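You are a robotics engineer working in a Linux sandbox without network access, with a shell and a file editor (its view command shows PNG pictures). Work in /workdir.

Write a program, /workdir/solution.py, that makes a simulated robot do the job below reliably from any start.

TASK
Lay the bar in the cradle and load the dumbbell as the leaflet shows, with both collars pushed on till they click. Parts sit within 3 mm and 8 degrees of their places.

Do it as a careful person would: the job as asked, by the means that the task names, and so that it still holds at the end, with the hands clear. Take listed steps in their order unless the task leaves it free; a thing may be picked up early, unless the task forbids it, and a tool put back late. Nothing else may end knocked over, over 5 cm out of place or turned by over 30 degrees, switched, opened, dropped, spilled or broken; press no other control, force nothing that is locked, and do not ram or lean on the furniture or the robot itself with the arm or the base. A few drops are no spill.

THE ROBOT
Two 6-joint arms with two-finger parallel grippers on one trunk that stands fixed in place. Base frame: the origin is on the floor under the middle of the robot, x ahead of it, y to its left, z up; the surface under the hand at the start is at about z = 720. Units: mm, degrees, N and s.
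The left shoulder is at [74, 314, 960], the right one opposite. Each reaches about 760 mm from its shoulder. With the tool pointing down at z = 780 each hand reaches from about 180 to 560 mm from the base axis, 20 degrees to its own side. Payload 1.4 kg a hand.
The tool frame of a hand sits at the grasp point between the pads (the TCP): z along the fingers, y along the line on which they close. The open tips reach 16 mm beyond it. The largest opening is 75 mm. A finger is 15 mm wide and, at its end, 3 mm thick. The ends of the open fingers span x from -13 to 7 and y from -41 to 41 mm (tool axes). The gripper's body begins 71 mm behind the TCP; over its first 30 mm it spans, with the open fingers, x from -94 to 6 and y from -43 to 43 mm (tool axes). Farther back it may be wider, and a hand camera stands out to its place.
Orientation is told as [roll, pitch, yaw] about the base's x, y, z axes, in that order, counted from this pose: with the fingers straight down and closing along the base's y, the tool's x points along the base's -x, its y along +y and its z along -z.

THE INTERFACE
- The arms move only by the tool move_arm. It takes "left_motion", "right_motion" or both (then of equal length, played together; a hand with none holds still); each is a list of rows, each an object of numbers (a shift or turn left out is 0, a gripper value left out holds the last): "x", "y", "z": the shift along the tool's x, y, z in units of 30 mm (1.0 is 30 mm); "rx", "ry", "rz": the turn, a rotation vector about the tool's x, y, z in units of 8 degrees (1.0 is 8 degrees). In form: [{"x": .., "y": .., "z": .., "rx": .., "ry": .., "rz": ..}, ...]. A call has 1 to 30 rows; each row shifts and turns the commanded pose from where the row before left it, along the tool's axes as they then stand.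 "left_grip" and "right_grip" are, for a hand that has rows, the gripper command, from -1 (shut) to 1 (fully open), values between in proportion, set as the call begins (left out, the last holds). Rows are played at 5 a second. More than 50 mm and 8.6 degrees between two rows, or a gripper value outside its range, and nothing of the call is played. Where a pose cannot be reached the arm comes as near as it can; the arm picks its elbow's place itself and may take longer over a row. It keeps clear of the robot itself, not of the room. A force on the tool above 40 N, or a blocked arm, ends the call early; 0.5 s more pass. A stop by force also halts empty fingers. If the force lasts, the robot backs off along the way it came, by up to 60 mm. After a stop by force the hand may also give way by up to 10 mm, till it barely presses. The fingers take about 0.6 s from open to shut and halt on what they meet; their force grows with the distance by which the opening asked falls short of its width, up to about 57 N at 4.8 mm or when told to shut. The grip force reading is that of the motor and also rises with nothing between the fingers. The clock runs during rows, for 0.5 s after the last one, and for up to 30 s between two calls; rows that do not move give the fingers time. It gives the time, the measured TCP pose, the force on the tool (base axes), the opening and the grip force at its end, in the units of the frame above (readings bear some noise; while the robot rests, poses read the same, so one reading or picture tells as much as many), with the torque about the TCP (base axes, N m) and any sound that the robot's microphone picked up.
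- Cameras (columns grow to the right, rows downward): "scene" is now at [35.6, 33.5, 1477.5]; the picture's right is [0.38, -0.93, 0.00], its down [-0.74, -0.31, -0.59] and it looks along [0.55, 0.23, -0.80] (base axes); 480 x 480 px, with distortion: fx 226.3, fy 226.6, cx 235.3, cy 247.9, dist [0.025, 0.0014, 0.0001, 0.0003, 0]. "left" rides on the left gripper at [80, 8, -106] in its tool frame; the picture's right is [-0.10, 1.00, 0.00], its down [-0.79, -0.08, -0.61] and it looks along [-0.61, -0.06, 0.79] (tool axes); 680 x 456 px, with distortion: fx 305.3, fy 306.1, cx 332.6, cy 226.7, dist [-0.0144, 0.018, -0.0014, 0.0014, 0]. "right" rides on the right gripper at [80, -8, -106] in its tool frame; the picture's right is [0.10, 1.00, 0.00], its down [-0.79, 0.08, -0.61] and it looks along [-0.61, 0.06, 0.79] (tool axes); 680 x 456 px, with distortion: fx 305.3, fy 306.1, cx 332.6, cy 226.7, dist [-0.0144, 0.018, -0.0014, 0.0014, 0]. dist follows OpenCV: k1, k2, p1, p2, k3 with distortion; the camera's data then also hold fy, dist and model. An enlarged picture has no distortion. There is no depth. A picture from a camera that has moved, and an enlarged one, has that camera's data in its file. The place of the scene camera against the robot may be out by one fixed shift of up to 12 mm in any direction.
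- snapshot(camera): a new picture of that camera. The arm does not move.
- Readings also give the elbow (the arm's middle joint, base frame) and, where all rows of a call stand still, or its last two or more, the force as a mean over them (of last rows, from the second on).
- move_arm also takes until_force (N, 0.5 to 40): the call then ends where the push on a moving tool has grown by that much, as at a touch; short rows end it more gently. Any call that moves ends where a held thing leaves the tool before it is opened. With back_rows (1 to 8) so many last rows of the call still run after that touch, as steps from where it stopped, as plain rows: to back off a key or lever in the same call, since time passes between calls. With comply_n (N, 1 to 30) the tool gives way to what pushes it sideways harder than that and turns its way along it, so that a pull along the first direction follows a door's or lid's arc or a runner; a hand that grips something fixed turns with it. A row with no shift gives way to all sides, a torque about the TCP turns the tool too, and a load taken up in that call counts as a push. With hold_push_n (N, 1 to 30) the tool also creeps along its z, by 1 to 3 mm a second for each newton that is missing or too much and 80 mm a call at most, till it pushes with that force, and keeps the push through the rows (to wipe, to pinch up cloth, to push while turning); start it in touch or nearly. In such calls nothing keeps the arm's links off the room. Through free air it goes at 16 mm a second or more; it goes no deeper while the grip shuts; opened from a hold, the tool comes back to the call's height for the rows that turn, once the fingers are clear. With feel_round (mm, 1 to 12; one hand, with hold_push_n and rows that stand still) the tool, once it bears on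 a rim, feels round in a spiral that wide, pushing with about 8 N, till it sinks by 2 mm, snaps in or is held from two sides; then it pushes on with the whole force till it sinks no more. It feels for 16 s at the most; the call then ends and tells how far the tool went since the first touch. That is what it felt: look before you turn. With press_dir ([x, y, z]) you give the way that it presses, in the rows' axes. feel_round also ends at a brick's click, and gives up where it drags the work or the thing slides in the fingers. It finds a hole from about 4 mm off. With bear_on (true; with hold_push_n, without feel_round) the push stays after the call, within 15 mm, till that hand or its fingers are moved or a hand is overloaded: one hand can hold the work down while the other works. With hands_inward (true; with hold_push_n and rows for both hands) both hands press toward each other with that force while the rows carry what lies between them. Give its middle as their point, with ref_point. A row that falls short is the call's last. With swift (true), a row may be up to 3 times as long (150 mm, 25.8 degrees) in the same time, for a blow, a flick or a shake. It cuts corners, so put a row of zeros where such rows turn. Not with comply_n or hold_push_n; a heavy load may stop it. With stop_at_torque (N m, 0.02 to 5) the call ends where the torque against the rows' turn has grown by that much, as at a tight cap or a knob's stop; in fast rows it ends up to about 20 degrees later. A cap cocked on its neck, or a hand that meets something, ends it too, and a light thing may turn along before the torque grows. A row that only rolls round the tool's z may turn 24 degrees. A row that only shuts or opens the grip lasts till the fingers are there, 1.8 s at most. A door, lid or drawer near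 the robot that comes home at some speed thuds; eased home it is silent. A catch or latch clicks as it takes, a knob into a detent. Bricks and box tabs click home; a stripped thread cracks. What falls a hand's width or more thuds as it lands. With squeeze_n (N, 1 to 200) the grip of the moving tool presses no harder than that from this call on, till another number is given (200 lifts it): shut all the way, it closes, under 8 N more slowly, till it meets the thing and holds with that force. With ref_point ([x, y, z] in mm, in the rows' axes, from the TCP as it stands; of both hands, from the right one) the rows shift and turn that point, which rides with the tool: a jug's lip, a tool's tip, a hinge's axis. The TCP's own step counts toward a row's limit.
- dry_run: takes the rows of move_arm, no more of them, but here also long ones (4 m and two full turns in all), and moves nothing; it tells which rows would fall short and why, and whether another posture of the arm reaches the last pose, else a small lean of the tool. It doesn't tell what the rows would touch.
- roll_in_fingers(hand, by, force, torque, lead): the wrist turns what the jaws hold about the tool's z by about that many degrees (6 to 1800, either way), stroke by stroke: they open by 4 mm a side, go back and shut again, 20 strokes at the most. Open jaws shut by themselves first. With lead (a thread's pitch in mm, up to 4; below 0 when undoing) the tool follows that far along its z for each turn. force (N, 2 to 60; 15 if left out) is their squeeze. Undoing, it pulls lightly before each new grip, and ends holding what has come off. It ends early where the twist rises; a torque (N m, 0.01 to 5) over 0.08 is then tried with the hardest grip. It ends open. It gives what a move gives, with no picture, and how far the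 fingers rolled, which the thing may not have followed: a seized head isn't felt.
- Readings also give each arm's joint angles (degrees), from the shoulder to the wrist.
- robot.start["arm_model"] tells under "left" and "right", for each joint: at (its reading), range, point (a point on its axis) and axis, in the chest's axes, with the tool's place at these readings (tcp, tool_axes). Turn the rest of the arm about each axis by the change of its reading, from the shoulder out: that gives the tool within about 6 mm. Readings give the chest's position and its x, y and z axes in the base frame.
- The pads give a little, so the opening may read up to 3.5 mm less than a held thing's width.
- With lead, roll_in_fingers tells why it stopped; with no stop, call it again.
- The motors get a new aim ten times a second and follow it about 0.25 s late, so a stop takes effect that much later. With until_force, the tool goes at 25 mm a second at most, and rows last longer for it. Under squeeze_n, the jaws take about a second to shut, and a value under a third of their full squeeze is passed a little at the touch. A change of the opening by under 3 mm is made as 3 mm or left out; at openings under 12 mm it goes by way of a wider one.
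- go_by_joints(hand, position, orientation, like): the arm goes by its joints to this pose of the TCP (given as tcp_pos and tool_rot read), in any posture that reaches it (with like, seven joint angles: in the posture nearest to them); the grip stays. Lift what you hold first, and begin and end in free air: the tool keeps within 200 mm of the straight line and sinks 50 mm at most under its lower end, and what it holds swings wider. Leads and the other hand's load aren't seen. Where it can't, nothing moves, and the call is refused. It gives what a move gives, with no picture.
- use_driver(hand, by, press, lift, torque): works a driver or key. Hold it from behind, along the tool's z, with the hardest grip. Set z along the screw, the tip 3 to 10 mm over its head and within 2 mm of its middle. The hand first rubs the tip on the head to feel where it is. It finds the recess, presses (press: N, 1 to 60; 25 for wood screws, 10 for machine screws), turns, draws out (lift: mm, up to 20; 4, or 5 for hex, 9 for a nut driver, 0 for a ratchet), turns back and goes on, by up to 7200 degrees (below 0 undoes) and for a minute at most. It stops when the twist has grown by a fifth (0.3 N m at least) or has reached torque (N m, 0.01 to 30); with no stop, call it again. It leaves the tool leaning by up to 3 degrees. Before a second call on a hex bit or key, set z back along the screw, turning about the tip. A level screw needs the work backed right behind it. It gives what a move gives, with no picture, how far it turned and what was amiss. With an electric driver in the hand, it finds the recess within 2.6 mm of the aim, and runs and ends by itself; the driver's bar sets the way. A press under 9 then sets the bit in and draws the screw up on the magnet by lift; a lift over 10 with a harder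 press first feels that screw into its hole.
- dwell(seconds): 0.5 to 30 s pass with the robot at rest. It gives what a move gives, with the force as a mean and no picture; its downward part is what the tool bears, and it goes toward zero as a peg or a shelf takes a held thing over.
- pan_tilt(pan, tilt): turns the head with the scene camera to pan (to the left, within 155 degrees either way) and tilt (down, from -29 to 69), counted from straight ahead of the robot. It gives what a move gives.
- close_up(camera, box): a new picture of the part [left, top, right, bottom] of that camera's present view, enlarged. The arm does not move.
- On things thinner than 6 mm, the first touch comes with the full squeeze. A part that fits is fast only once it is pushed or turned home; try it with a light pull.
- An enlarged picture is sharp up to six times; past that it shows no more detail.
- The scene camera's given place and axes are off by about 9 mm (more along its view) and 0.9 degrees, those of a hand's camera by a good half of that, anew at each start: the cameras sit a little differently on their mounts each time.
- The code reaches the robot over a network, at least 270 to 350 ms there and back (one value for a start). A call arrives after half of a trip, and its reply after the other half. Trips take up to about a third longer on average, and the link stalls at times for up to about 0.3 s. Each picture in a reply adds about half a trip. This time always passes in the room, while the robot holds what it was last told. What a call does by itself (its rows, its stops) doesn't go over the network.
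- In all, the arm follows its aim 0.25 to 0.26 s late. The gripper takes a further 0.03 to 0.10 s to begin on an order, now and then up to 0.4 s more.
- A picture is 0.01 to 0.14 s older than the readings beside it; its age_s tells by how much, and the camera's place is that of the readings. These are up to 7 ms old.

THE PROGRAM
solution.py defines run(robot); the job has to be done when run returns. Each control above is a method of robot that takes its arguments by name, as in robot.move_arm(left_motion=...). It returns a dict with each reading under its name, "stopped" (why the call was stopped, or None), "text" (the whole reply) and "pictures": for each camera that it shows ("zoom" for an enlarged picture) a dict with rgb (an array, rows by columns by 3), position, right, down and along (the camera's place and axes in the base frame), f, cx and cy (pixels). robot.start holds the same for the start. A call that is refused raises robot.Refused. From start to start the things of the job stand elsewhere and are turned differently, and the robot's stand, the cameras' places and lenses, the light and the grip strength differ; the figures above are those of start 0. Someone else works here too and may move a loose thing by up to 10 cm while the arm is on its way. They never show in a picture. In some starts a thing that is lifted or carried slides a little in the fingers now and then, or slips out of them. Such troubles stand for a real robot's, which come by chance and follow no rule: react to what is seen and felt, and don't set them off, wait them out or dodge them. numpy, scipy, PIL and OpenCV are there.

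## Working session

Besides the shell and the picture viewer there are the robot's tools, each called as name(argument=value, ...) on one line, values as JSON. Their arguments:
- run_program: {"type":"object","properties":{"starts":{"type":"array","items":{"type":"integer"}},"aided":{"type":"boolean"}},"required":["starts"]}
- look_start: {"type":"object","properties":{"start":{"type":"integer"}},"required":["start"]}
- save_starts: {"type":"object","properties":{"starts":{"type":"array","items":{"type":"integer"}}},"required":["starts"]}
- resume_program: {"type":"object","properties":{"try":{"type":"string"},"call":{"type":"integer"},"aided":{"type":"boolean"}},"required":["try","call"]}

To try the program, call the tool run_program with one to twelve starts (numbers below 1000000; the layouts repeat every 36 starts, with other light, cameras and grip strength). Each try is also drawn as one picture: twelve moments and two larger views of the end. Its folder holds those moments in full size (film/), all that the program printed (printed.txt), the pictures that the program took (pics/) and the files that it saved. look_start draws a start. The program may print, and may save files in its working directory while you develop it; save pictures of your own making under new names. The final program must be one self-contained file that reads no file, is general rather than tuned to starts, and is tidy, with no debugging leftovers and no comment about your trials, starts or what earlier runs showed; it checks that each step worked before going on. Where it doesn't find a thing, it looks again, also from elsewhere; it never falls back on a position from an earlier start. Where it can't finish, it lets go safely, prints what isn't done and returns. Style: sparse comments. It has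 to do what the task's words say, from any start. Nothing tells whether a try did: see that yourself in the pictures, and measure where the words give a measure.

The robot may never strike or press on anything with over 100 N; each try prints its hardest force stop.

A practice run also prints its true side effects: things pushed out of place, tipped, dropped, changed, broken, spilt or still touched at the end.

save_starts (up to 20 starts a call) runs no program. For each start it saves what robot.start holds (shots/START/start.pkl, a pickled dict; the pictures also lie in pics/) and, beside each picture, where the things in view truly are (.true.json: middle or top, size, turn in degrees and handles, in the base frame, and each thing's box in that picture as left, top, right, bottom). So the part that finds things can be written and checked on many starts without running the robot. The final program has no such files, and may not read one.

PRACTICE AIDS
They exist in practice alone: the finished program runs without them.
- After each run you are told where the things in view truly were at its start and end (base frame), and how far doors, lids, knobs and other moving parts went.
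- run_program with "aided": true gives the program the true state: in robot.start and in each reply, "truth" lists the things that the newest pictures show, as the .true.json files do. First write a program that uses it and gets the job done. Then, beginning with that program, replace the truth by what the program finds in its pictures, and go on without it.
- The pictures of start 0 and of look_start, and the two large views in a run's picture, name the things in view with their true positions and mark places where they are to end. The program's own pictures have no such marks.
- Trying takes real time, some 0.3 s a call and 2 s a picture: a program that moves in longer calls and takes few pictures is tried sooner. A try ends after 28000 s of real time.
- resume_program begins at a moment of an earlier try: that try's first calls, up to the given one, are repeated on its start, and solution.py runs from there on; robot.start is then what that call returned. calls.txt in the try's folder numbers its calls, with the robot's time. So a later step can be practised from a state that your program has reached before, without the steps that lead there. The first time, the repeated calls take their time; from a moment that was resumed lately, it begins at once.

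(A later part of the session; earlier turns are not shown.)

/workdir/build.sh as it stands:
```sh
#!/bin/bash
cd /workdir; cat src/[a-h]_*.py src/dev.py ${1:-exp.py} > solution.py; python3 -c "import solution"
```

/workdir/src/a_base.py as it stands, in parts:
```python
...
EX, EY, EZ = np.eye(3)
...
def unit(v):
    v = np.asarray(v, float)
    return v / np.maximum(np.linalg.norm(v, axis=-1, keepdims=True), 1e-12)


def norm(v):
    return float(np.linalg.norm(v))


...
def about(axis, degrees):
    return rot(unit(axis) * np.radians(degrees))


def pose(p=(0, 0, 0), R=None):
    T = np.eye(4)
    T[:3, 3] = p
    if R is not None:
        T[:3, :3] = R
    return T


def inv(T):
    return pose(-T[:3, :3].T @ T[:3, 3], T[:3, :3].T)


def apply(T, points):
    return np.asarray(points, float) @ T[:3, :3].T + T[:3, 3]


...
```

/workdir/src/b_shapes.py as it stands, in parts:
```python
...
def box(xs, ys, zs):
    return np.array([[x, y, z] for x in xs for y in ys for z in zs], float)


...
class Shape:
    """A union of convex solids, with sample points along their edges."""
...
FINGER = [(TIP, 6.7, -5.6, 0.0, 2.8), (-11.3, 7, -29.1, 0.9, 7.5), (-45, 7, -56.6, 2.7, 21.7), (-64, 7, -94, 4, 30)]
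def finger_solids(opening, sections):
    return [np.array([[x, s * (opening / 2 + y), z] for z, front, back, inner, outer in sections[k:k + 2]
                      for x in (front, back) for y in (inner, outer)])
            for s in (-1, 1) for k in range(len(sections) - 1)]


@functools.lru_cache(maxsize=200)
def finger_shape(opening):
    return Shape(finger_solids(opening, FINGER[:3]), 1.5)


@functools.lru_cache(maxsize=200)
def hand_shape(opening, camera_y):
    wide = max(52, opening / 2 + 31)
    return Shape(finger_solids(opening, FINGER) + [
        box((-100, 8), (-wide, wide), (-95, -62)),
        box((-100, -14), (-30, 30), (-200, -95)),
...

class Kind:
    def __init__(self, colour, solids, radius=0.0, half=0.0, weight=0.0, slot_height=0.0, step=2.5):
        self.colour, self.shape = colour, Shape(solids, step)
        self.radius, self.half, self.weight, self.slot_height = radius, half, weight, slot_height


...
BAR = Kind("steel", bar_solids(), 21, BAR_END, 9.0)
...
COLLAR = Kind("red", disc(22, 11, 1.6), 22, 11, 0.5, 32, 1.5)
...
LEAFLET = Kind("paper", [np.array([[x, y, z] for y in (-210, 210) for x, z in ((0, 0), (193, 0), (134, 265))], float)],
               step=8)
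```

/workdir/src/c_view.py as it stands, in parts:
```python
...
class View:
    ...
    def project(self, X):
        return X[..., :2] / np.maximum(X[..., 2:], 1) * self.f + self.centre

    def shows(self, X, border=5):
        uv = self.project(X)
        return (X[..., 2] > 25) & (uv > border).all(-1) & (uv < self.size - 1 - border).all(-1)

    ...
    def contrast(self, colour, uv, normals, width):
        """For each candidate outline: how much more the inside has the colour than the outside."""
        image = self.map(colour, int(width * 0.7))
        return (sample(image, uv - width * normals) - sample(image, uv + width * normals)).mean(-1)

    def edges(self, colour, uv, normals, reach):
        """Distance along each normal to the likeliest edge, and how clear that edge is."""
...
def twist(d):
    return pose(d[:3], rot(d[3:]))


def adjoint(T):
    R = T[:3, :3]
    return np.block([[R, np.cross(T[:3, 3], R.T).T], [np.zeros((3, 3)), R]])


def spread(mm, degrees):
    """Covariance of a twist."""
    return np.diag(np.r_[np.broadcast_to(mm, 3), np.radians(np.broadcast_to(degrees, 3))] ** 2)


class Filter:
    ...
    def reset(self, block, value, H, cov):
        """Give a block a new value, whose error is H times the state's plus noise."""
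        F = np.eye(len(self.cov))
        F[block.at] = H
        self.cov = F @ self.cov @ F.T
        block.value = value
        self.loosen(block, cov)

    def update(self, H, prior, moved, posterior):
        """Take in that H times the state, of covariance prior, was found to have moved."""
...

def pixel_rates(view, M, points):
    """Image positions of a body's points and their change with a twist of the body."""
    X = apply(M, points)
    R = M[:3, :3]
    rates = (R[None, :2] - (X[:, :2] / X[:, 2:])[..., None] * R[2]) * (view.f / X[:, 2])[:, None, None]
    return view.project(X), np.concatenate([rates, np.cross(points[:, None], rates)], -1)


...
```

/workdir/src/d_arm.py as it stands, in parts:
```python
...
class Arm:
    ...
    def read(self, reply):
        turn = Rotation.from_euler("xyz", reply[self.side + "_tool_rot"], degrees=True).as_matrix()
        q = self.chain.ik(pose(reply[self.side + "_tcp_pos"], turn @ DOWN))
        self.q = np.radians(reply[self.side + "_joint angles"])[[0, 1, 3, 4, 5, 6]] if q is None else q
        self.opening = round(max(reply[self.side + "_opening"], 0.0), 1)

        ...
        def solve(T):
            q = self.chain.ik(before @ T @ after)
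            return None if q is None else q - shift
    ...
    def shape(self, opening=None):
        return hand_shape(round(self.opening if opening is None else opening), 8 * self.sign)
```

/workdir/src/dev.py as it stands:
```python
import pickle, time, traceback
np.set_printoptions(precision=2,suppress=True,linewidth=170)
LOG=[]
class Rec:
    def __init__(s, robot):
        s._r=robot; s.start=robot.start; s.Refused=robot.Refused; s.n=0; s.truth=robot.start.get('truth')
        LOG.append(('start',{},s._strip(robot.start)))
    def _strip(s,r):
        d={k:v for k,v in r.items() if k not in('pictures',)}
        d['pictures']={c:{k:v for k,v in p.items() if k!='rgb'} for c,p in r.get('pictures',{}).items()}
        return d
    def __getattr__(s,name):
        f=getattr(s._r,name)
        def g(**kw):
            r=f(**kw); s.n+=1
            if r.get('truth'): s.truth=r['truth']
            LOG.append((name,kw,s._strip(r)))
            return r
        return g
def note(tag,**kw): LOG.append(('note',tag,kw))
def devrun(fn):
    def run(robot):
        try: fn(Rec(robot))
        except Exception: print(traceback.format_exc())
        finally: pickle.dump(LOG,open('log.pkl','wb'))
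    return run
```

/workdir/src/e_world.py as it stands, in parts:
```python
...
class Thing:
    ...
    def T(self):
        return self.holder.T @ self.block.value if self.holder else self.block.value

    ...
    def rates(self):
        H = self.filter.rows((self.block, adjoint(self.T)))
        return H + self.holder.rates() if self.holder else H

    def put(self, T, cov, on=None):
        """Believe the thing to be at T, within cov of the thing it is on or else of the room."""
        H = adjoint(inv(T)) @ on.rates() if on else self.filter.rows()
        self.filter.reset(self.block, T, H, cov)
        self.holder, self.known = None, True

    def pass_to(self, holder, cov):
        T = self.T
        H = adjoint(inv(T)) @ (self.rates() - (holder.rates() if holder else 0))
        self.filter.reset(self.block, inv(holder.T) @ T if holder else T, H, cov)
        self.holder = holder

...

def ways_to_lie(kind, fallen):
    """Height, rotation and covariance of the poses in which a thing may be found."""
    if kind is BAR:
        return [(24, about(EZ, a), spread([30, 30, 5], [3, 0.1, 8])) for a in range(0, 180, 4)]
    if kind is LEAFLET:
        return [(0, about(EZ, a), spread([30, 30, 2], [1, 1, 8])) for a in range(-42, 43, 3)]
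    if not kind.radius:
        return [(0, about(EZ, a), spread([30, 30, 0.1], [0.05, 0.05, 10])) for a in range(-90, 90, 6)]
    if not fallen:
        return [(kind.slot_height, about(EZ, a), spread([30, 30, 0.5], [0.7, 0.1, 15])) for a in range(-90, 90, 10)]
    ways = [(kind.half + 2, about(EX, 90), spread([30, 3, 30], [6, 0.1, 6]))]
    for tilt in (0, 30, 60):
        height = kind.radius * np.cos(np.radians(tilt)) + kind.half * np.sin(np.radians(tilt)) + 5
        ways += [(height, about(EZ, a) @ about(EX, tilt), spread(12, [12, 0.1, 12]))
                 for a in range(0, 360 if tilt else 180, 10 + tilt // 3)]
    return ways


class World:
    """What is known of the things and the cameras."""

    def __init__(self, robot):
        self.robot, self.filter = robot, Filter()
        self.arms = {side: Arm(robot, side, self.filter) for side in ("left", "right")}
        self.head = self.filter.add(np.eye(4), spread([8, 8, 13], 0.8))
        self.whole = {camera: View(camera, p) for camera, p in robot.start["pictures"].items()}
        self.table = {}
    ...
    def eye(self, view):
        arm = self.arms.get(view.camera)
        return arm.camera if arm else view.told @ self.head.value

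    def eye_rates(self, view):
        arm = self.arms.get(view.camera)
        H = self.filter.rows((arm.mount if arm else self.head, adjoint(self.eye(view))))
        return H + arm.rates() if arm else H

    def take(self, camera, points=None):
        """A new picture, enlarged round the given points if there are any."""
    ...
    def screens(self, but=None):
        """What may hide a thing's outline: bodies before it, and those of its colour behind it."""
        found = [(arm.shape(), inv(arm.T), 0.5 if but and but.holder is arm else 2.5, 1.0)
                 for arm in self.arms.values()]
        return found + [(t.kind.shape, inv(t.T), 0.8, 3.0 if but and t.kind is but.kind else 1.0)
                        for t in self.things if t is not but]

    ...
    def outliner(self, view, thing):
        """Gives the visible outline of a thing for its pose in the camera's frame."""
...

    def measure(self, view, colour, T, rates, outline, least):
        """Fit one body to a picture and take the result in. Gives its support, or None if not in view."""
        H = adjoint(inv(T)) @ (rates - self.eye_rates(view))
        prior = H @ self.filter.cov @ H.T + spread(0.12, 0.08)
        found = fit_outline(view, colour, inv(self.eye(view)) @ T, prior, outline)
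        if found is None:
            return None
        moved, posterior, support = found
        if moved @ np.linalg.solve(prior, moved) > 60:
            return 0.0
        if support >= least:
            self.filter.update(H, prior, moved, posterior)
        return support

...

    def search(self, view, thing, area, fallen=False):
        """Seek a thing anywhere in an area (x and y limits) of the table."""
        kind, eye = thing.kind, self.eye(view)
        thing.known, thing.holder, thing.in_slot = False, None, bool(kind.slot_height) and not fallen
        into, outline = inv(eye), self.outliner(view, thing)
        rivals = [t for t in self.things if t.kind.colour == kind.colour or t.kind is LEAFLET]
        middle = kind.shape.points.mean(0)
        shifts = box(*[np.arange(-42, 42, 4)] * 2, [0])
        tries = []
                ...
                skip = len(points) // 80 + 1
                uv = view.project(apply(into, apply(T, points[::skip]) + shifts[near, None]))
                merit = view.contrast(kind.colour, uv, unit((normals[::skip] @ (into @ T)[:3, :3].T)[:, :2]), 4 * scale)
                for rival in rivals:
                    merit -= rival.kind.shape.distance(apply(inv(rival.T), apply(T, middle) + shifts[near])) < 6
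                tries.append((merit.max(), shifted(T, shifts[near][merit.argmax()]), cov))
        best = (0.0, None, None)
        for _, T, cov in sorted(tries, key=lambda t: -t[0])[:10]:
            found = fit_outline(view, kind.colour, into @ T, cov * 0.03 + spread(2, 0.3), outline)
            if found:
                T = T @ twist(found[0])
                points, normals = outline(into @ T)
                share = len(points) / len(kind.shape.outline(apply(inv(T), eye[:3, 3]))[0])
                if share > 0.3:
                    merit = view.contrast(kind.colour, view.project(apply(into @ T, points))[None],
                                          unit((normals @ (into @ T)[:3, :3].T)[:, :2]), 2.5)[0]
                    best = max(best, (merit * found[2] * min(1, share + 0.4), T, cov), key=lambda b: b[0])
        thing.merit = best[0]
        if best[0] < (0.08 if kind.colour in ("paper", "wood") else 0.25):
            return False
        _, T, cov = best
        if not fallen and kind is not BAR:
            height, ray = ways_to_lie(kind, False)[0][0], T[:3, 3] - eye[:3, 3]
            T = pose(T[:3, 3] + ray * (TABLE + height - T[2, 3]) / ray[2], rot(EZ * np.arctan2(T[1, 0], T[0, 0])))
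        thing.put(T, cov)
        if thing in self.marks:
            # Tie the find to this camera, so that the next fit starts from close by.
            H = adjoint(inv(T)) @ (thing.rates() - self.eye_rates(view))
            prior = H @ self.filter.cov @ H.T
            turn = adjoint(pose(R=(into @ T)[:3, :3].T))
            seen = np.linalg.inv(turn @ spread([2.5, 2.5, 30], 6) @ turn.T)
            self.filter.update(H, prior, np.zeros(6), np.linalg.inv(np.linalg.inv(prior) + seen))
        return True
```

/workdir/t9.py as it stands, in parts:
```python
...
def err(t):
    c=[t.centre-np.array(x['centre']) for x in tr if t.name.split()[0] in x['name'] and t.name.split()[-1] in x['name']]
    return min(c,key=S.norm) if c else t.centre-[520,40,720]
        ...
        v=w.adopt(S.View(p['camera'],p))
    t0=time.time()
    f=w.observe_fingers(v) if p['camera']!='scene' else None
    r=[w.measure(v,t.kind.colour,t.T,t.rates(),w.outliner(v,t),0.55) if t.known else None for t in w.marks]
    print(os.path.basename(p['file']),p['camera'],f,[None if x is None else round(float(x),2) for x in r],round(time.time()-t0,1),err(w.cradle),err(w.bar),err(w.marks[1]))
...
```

View /workdir/tmp/m.png

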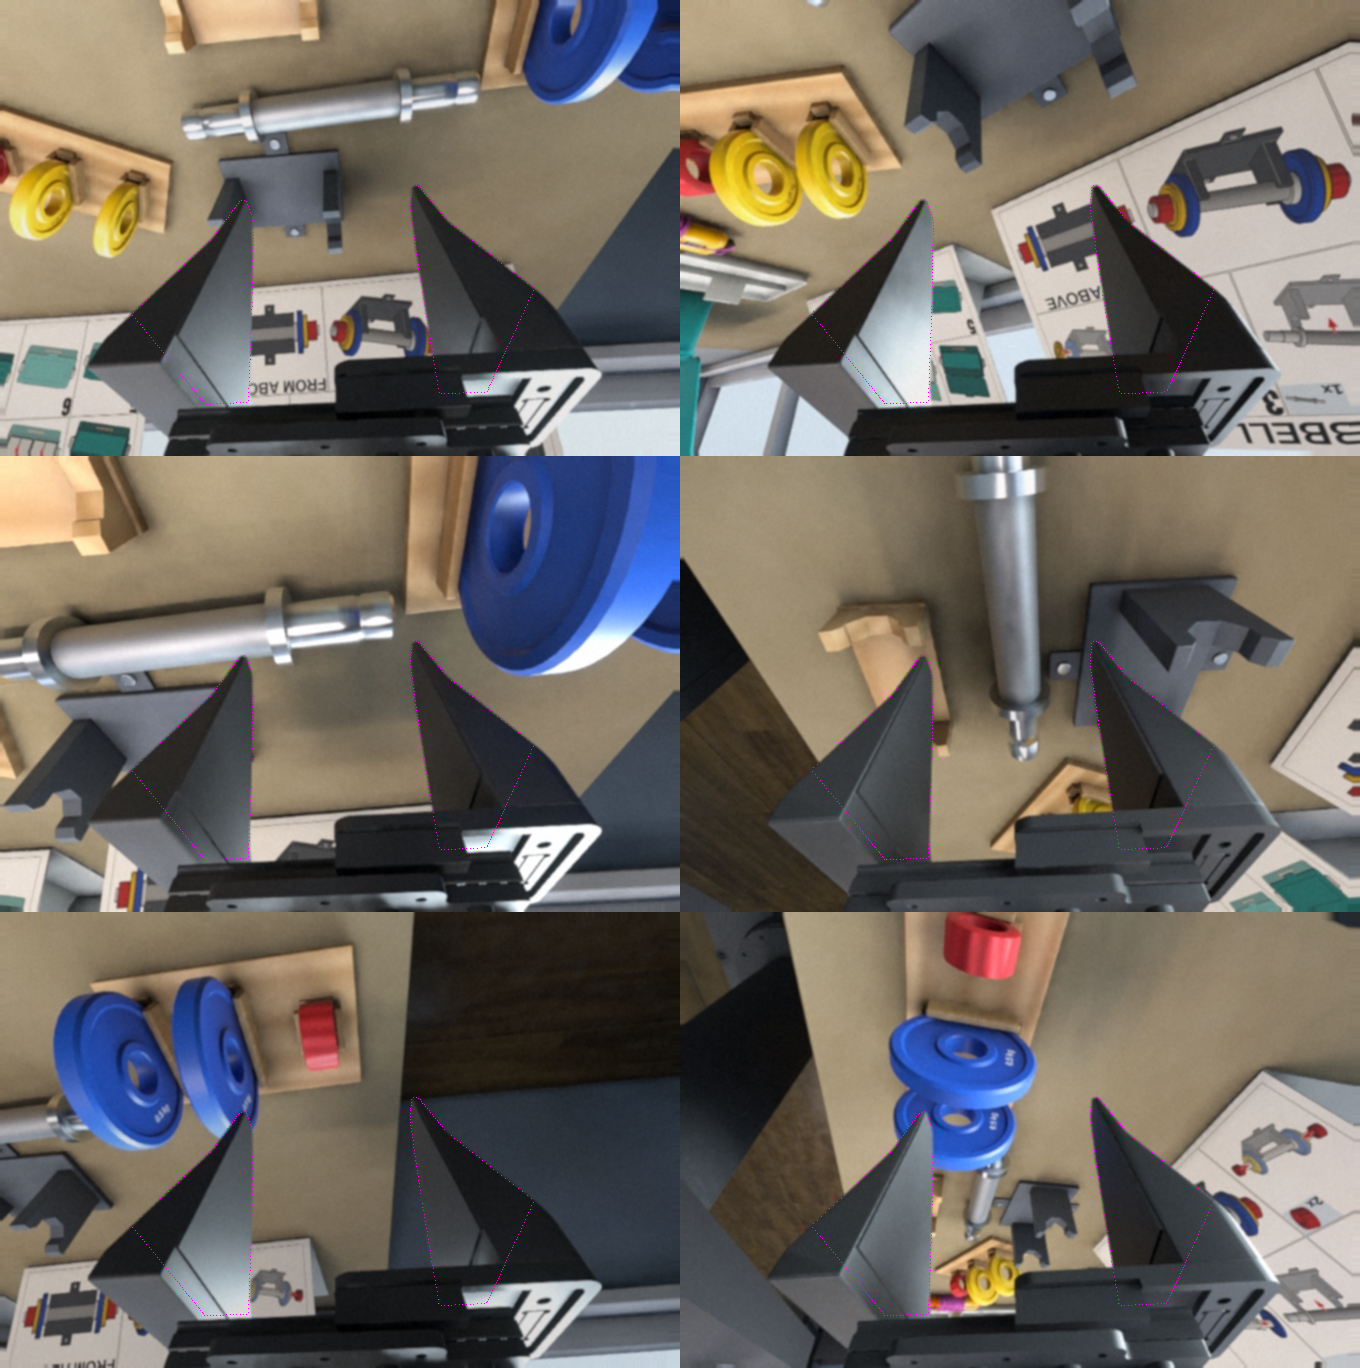

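```bash
cd /workdir && python3 - <<'E'
import re
p='src/b_shapes.py'; s=open(p).read()
a=s.index('@functools.lru_cache(maxsize=200)\ndef hand_shape'); b=s.index('class Kind')
s=s[:a]+'''@functools.lru_cache(maxsize=200)
def hand_shape(opening, camera_y=None):
    wide = max(52, opening / 2 + 31)
    solids = [box((-100, 8), (-wide, wide), (-95, -62)), box((-100, -14), (-30, 30), (-200, -95))]
    if camera_y is not None:
        solids.append(box((70, 98), (camera_y - 14, camera_y + 14), (-128, -98)))
    return Shape(finger_solids(opening, FINGER) + solids, 7)


'''+s[b:]
open(p,'w').write(s)
p='src/e_world.py'; s=open(p).read()
s=s.replace('found = [(arm.shape(), inv','found = [(hand_shape(round(arm.opening)), inv')
a=s.index('        thing.put(T, cov)\n        if thing in self.marks')
s=s[:a]+'''        # An error of the camera moves the find along the table.
        ray = T[:3, 3] - eye[:3, 3]
        flat = np.zeros((6, 6))
        flat[:3, :3], flat[5, 5] = np.eye(3) - np.outer(ray, EZ) / ray[2], 1
        at = pose(T[:3, 3])
        thing.put(T, cov, adjoint(at) @ flat @ adjoint(inv(at)) @ self.eye_rates(view))
        return True
'''
a=s.index('    def put(self'); b=s.index('    def pass_to')
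s=s[:a]+'''    def put(self, T, cov, rates):
        """Believe the thing to be at T, within cov of a body whose errors have the given rates."""
        self.filter.reset(self.block, T, adjoint(inv(T)) @ rates, cov)
        self.holder, self.known = None, True

'''+s[b:]
a=s.index('def ways_to_lie'); b=s.index('class World')
s=s[:a]+'''def ways_to_lie(kind, fallen):
    """Height, rotation and covariance of the poses in which a thing may be found."""
    if kind is BAR:
        return [(25, about(EZ, a), spread([5, 7, 5], [3, 0.1, 3])) for a in range(0, 180, 4)]
    if kind is LEAFLET:
        return [(0, about(EZ, a), spread([6, 6, 3], [1, 1, 3])) for a in range(-42, 43, 3)]
    if not kind.radius:
        return [(0, about(EZ, a), spread([4, 4, 0.1], [0.05, 0.05, 3])) for a in range(-90, 90, 6)]
    if not fallen:
        turn = 15 if kind is COLLAR else 5
        return [(kind.slot_height, about(EZ, a), spread([5, 5, 0.5], [1, 0.1, turn])) for a in range(-90, 90, 10)]
    ways = [(kind.half + 2, about(EX, 90), spread([5, 3, 5], [6, 0.1, 6]))]
    for tilt in (0, 30, 60):
        height = kind.radius * np.cos(np.radians(tilt)) + kind.half * np.sin(np.radians(tilt)) + 5
        ways += [(height, about(EZ, a) @ about(EX, tilt), spread(7, [12, 0.1, 12]))
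                 for a in range(0, 360 if tilt else 180, 10 + tilt // 3)]
    return ways


'''+s[b:]
s=s.replace('cov * 0.03 + spread(2, 0.3)','cov + spread(2, 0.3)')
open(p,'w').write(s)
s=open('t9.py').read()
s=s.replace("    t0=time.time()\n","    if p['camera']=='scene': continue\n    t0=time.time()\n").replace("(0,5,8)","(0,5)")
open('t9.py','w').write(s)
E
./build.sh; python3 t9.py | cut -c1-150
```

```text
/workdir/runs/007_start10/pics/004_zoom.png 1158.4
bar True [36.03  2.26  3.22]
cradle True [32.15 -3.37  0.  ]
blue plate True [29.17  3.59  0.  ]
blue plate True [28.39  5.82  0.  ]
yellow plate True [ 38.7  -12.64   0.  ]
yellow plate True [37.69 -9.61  0.  ]
collar True [ 31.21 -11.89   0.  ]
collar True [24.62  3.44  0.  ]
015_left.png left True [0.82, 0.67, 0.74, 0.88, 0.96, None, None, 0.64] 0.2 [1.75 5.14 0.  ] [ 5.88  8.85 -8.71] [ 6.68 -4.34 -0.14]
016_zoom.png left True [0.83, None, None, None, None, None, None, 0.66] 0.1 [ 3.26 13.65  0.02] [  8.34  18.3  -11.37] [5.04 2.48 0.29]
023_left.png left True [0.85, None, None, 0.99, 0.92, 1.0, None, None] 0.1 [ 3.34 13.8   0.04] [  8.58  18.41 -11.87] [4.98 2.16 0.27]
024_zoom.png left True [0.8, None, None, None, 1.0, None, None, None] 0.1 [ 4.97 13.65  0.05] [ 10.32  18.39 -12.09] [6.64 2.43 0.26]
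030_left.png left True [0.82, None, None, 0.97, 0.95, None, None, 0.3] 0.1 [ 5.26 13.98  0.06] [ 10.6   18.67 -12.19] [6.66 2.57 0.27]
031_zoom.png left True [0.87, None, None, 1.0, 0.97, None, None, 0.28] 0.1 [ 5.96 14.36  0.07] [ 11.33  19.1  -12.21] [7.27 3.14 0.3 ]
036_left.png left True [0.85, None, None, None, None, None, None, None] 0.1 [ 6.11 14.28  0.07] [ 11.51  19.04 -12.25] [7.48 3.13 0.3 ]
037_zoom.png left True [0.57, None, None, None, None, None, None, None] 0.0 [ 6.09 14.26  0.07] [ 11.48  19.02 -12.24] [7.46 3.12 0.3 ]
043_left.png left True [0.85, 1.0, None, None, 0.96, None, None, 0.5] 0.1 [-0.99  8.89  0.08] [  4.45  13.3  -12.45] [ 1.79 -3.53 -0.07]
044_zoom.png left True [0.84, None, None, None, None, None, None, 0.51] 0.1 [0.35 8.5  0.08] [  5.85  13.04 -12.4 ] [ 3.39 -3.19 -0.04]
049_left.png left True [0.86, 0.64, 0.58, None, None, None, None, 0.54] 0.1 [2.56 8.85 0.1 ] [  8.05  13.5  -12.37] [ 5.1  -0.86 -0.08]
050_zoom.png left True [None, 0.72, None, None, None, None, None, 0.4] 0.1 [2.66 8.91 0.09] [  8.11  13.52 -12.36] [ 5.04 -0.59 -0.19]
055_left.png left True [0.95, None, None, None, None, None, None, 0.25] 0.1 [2.61 8.91 0.1 ] [  8.07  13.52 -12.42] [ 4.96 -0.66 -0.19]
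056_zoom.png left True [0.89, None, None, None, None, None, None, 0.13] 0.1 [2.62 8.91 0.1 ] [  8.08  13.53 -12.41] [ 4.97 -0.65 -0.19]
065_left.png left True [0.88, 0.18, 0.88, None, None, None, 0.33, 0.46] 0.1 [2.91 9.03 0.09] [  8.38  13.65 -12.46] [ 5.26 -0.44 -0.28]
066_zoom.png left True [None, 0.25, 0.97, None, None, None, 0.42, 0.44] 0.1 [2.88 9.19 0.1 ] [  8.36  13.81 -12.45] [ 5.23 -0.27 -0.27]
071_left.png left True [0.85, 0.36, 0.93, None, None, None, 0.22, 0.86] 0.1 [ 0.86 11.08  0.09] [  6.46  15.85 -10.69] [ 3.81  2.14 -0.06]
072_zoom.png left True [None, 1.0, 1.0, None, None, None, 0.22, None] 0.1 [3.49 5.35 0.11] [  9.27  10.59 -10.59] [ 9.1  -0.55 -1.53]
077_left.png left True [0.95, 0.46, 0.96, None, None, None, 0.98, 0.51] 0.1 [3.52 5.31 0.11] [  9.28  10.55 -10.6 ] [ 9.13 -0.55 -1.59]
078_zoom.png left True [0.9, 0.28, 0.95, None, None, None, None, 0.53] 0.1 [3.5  5.34 0.11] [  9.25  10.59 -10.6 ] [ 9.05 -0.56 -1.58]
084_left.png left True [1.0, 0.23, 1.0, None, None, None, 1.0, 0.49] 0.1 [4.08 4.52 0.11] [  9.78   9.72 -10.64] [ 9.5  -1.46 -1.6 ]
085_zoom.png left True [None, 0.35, 0.97, None, None, None, 1.0, None] 0.1 [4.11 4.41 0.11] [  9.8    9.61 -10.62] [ 9.53 -1.54 -1.59]
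090_left.png left True [0.93, 0.09, 1.0, None, 0.88, None, 0.97, 0.65] 0.1 [4.05 4.52 0.11] [  9.74   9.73 -10.4 ] [ 9.47 -1.43 -1.58]
092_left.png left True [0.93, 0.11, 1.0, None, 0.84, None, 0.94, 0.64] 0.1 [4.   4.56 0.11] [  9.68   9.73 -10.31] [ 9.39 -1.42 -1.6 ]
094_left.png left False [0.92, 0.1, 1.0, None, 0.84, None, 0.95, 0.66] 0.1 [3.97 4.54 0.11] [  9.64   9.71 -10.23] [ 9.38 -1.4  -1.61]
cradle [3.97 4.54 0.11] [1.57 0.82 0.1 ]
blue plate [ 9.38 -1.4  -1.61] [0.66 0.44 0.27]
blue plate [9.85 7.89 0.54] [0.43 0.32 0.26]
yellow plate [ 0.97  4.33 -0.63] [2.02 1.8  0.3 ]
yellow plate [ 1.55  3.68 -0.91] [1.77 1.71 0.23]
collar [-0.67  3.26 -0.17] [2.12 2.55 0.48]
collar [10.87  8.59  0.19] [0.41 0.26 0.35]
bar [  9.64   9.71 -10.23] [1.35 0.43 0.31]
[-2.59 11.41  5.03] [ 1.35 -0.04  0.07 -3.55  1.87  1.43] [ 0.    0.05 -0.01  0.39  0.09 -0.  ] [ 1.02 -2.53  4.17]
```

```bash
cd /workdir && python3 - <<'E'
import re
p='src/c_view.py'; s=open(p).read()
a=s.index('def pixel_rates')
s=s[:a]+'''def image_outline(view, M, outline, most=None):
    """Pixels of a body's outline, their normals, and their change with a twist of the body."""
    points, normals = (a[::len(a) // most + 1] if most else a for a in outline(M))
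    X, R = apply(M, points), M[:3, :3]
    rates = (R[None, :2] - (X[:, :2] / X[:, 2:])[..., None] * R[2]) * (view.f / X[:, 2])[:, None, None]
    rates = np.concatenate([rates, np.cross(points[:, None], rates)], -1)
    return view.project(X), unit((normals @ R.T)[:, :2]), rates


def rough_fit(view, M, prior, outlines):
    """The twist from the pose M (camera frame) that best lays coloured outlines on the picture."""
    rng = np.random.default_rng(0)
    stiffness = np.linalg.inv(prior)
    d, cov = np.zeros(6), prior * 1.5
    for _ in range(10):
        parts = [(colour, *image_outline(view, M @ twist(d), outline, 120)) for colour, outline in outlines]
        parts = [part for part in parts if len(part[1]) >= 15]
        if not parts:
            return None
        tries = rng.normal(size=(700, 6)) @ np.linalg.cholesky(cov).T
        merit, widest = -0.004 * (((d + tries) @ stiffness) * (d + tries)).sum(1), 0
        for colour, uv, normals, rates in parts:
            J = np.einsum("ni,nij->nj", normals, rates)
            width = np.sqrt(((J @ cov) * J).sum(1).mean())
            widest = max(widest, width)
            moved = uv + (rates @ tries.T).transpose(2, 0, 1)
            merit += view.contrast(colour, moved, normals, np.clip(width / 2, 2.5, 10)) / len(parts) ** 0.5
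        if widest < 2:
            break
        best = tries[np.argsort(-merit)[:20]]
        d, cov = d + best[:6].mean(0), np.cov(best.T) + 0.08 * cov
    return d


def fit_outline(view, colour, M, prior, outline):
    """Fit a body's pose in the camera's frame to the edges in the picture.

    Gives the twist from M, its covariance and the share of the outline that lies on edges,
    or None if too little of the body is in view.
    """
    d = rough_fit(view, M, prior, [(colour, outline)])
    if d is None:
        return None
    # The last unknown is a common shift of all edges, as blur and glare make it.
    base = np.pad(np.linalg.inv(prior), (0, 1))
    base[6, 6] = 0.2 ** -2
    for reach in (7, 5, 4, 3, 2.5, 2.5):
        uv, normals, rates = image_outline(view, M @ twist(d), outline)
        if len(uv) < 15:
            return None
        offset, clear = view.edges(colour, uv, normals, reach)
        J = np.c_[np.einsum("ni,nij->nj", normals, rates), np.ones(len(uv))]
        step = np.zeros(7)
        for scale in (reach / 2, reach / 2.5, reach / 3):
            miss = offset - J @ step
            weight = clear / (1 + (miss / scale) ** 2) ** 2 * min(0.3, 25 / len(uv)) / 0.35 ** 2
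            info = base + J.T @ (J * weight[:, None])
            step = np.linalg.solve(info, J.T @ (weight * offset) - base @ np.r_[d, 0])
        d = d + step[:6]
    support = np.mean((abs(offset - J @ step) < 1.3) & (clear > 0.15))
    return d, np.linalg.inv(info)[:6, :6], support
'''
open(p,'w').write(s)
p='src/e_world.py'; s=open(p).read()
a=s.index('    def measure('); b=s.index('    def search(')
s=s[:a]+'''    def register(self, view):
        """Line a picture up with all things at once, where the camera's place among them is vague."""
        def in_room(thing):
            outline, T = self.outliner(view, thing), thing.T

            def placed(M):
                points, normals = outline(M @ T)
                return apply(T, points), normals @ T[:3, :3].T
            return placed

        things = [t for t in self.marks if t.known and not t.holder]
        outlines, M = [(t.kind.colour, in_room(t)) for t in things], inv(self.eye(view))
        H = np.mean([t.rates() for t in things], axis=0) - self.eye_rates(view)
        H[3:] = -self.eye_rates(view)[3:]
        H[:3] -= np.mean([np.cross(t.centre, t.rates()[3:].T).T for t in things], axis=0)
        prior = H @ self.filter.cov @ H.T
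        moved = rough_fit(view, M, prior, outlines)
        if moved is not None:
            info = np.linalg.inv(prior)
            for _, outline in outlines:
                _, normals, rates = image_outline(view, M @ twist(moved), outline)
                J = np.einsum("ni,nij->nj", normals, rates)
                J /= np.linalg.norm(J[:, :3], axis=1, keepdims=True)
                info += J.T @ J / max(len(J), 150) / 3 ** 2
            self.filter.update(H, prior, moved, np.linalg.inv(info))

    def measure(self, view, colour, T, rates, size, outline, least):
        """Fit one body to a picture and take the result in. Gives its support, or None if not in view."""
        M = inv(self.eye(view)) @ T
        H = adjoint(inv(T)) @ (rates - self.eye_rates(view))
        depth = np.r_[inv(M)[:3, 3] * 0.12 / size, 0, 0, 0]
        prior = H @ self.filter.cov @ H.T + spread(0.15, 20 / size) + np.outer(depth, depth)
        found = fit_outline(view, colour, M, prior, outline)
        if found is None:
            return None
        moved, posterior, support = found
        if moved @ np.linalg.solve(prior, moved) > 50:
            return 0.0
        if support >= least:
            self.filter.update(H, prior, moved, posterior)
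        return support

    def observe(self, view, thing):
        kind = thing.kind
        least = 0.5 if kind is BAR else 0.7
        support = self.measure(view, kind.colour, thing.T, thing.rates(), kind.shape.radius,
                               self.outliner(view, thing), least)
        thing.merit = support
        return None if support is None else bool(support >= least)

    def observe_fingers(self, view):
        arm = self.arms[view.camera]

        def outline(M):
            points, normals = finger_shape(arm.opening).outline(inv(M)[:3, 3])
            keep = (points[:, 2] > -40) & view.shows(apply(M, points))
            return points[keep], normals[keep]
        return (self.measure(view, "finger", arm.T, arm.rates(), 80, outline, 0.75) or 0) >= 0.75

    def look(self, camera, first=(), points=None):
        """Take a picture and fit all that it shows. Gives for each thing True, False or None (not in view)."""
        view = self.take(camera, points)
        order = [*first, *(t for t in self.marks if t not in first)]
        return {t: self.observe(view, t) if t.known else None for t in order}

'''+s[b:]
open(p,'w').write(s)
s=open('t9.py').read()
s=s.replace("    r=[w.measure(v,t.kind.colour,t.T,t.rates(),w.outliner(v,t),0.55) if t.known else None for t in w.marks]","    if '015' in p['file']: w.register(v); print('reg',err(w.cradle),err(w.bar),err(w.marks[1]))\n    r=[(w.observe(v,t),t.merit)[1] for t in w.marks]")
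open('t9.py','w').write(s)
E
./build.sh; python3 t9.py | cut -c1-150 | tail -n +10
```

```text
reg [ 5.94  2.45 -0.  ] [11.47  6.94  4.42] [ 5.49  8.12 -0.  ]
015_left.png left True [0.93, 1.0, 0.98, 0.96, 0.98, None, None, 0.8] 0.3 [7.82 4.98 0.01] [ 7.02  3.78 -0.39] [ 5.    2.36 -0.04]
016_zoom.png left True [0.84, None, None, None, None, None, None, 0.83] 0.1 [5.65 7.   0.02] [ 5.17  5.82 -0.58] [ 3.12  4.63 -0.04]
023_left.png left True [0.86, None, None, 1.0, 0.94, 1.0, None, None] 0.1 [5.64 8.32 0.03] [ 5.02  6.82 -0.56] [ 2.3   5.55 -0.04]
024_zoom.png left True [0.81, None, None, None, 1.0, None, None, None] 0.1 [6.1  8.59 0.03] [ 5.45  7.08 -0.65] [ 2.6   5.66 -0.04]
030_left.png left True [0.84, None, None, 0.97, 0.95, None, None, 0.81] 0.1 [6.07 9.16 0.04] [ 5.84  7.7  -1.19] [ 2.84  5.76 -0.04]
031_zoom.png left True [0.89, None, None, 1.0, 0.97, None, None, 0.78] 0.1 [ 6.55 10.01  0.04] [ 6.31  8.5  -1.09] [ 3.32  6.69 -0.04]
036_left.png left True [0.85, None, None, None, None, None, None, None] 0.1 [ 7.37 10.01  0.04] [ 7.12  8.52 -1.02] [ 4.25  6.89 -0.04]
037_zoom.png left True [0.57, None, None, None, None, None, None, None] 0.0 [ 7.36 10.    0.04] [ 7.11  8.52 -1.02] [ 4.24  6.9  -0.04]
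043_left.png left True [0.86, None, 1.0, None, 0.96, None, None, 0.85] 0.1 [ 7.37 10.6   0.06] [ 6.92  8.92 -0.71] [ 3.71  7.25 -0.04]
044_zoom.png left True [0.84, None, None, None, None, None, None, 0.92] 0.1 [ 7.36 10.68  0.06] [ 6.82  8.95 -0.58] [ 3.54  7.44 -0.04]
049_left.png left True [0.86, None, 0.97, None, None, None, None, 0.75] 0.1 [ 8.2  10.06  0.06] [ 7.61  8.24 -0.54] [ 4.22  7.09 -0.04]
050_zoom.png left True [None, None, 1.0, None, None, None, None, 0.65] 0.1 [7.94 8.99 0.07] [ 7.36  7.17 -0.59] [ 4.07  6.3  -0.04]
055_left.png left True [0.97, None, None, None, None, None, None, 0.72] 0.1 [7.99 9.11 0.07] [ 7.47  7.32 -0.64] [ 4.21  6.42 -0.04]
056_zoom.png left True [0.88, None, None, None, None, None, None, 0.82] 0.1 [7.82 9.08 0.07] [ 7.32  7.33 -0.65] [ 4.06  6.4  -0.04]
065_left.png left True [0.89, 0.94, 0.95, None, None, None, 0.46, 0.81] 0.1 [7.19 8.73 0.09] [ 6.63  6.91 -0.54] [ 3.42  5.98 -0.27]
066_zoom.png left True [None, 1.0, 1.0, None, None, None, 0.42, 0.67] 0.1 [ 5.77 10.13  0.09] [ 5.19  8.28 -0.55] [ 1.81  7.14 -0.31]
071_left.png left True [0.88, 0.94, 0.99, None, None, None, 0.24, 0.98] 0.1 [ 7.12 11.    0.09] [ 6.51  9.1  -0.45] [ 3.14  8.05 -0.48]
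072_zoom.png left True [None, 1.0, 1.0, None, None, None, 0.38, None] 0.1 [ 7.6  10.67  0.09] [ 6.99  8.77 -0.44] [ 3.65  7.75 -0.52]
077_left.png left True [0.9, 1.0, 0.97, None, None, None, 0.99, 0.83] 0.1 [ 8.09 11.18  0.09] [ 7.56  9.32 -0.48] [ 4.21  8.47 -0.53]
078_zoom.png left True [0.93, 1.0, 1.0, None, None, None, None, 0.88] 0.1 [ 7.95 11.15  0.09] [ 7.43  9.28 -0.49] [ 4.03  8.47 -0.48]
084_left.png left True [1.0, 1.0, 0.97, None, None, None, 1.0, 0.74] 0.1 [ 7.75 10.52  0.09] [ 7.22  8.62 -0.55] [ 3.87  8.04 -0.43]
085_zoom.png left True [None, 0.98, 0.95, None, None, None, 1.0, None] 0.1 [ 7.79 10.49  0.09] [ 7.26  8.6  -0.55] [ 3.92  8.02 -0.43]
090_left.png left True [0.95, 1.0, 0.73, None, 0.95, None, 0.97, 0.83] 0.1 [ 8.26 10.41  0.09] [ 7.72  8.49 -0.54] [ 4.37  7.91 -0.35]
092_left.png left True [0.93, 1.0, 0.81, None, 0.96, None, 0.93, 0.83] 0.1 [ 8.28 10.36  0.09] [ 7.72  8.43 -0.56] [ 4.37  7.87 -0.35]
094_left.png left False [0.94, 1.0, 0.78, None, 0.96, None, 0.96, 0.81] 0.1 [ 8.32 10.36  0.09] [ 7.74  8.41 -0.56] [ 4.4   7.89 -0.35]
cradle [ 8.32 10.36  0.09] [2.44 1.18 0.1 ]
blue plate [ 4.4   7.89 -0.35] [0.6  0.42 0.29]
blue plate [ 5.69  7.96 -0.47] [0.97 0.42 0.25]
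yellow plate [12.41  9.8  -0.48] [3.08 2.72 0.36]
yellow plate [11.35  9.28 -0.92] [2.69 2.62 0.28]
collar [11.1   8.87 -0.04] [3.14 4.17 0.49]
collar [ 3.14  8.33 -0.17] [0.49 0.36 0.39]
bar [ 7.74  8.41 -0.56] [2.07 0.55 0.19]
[-1.43 -0.1   3.01] [-0.25  0.02  0.18 -3.53  1.83  1.47] [ 0.    0.04 -0.01  0.41  0.06 -0.  ] [ 0.94 -2.53  4.17]
```

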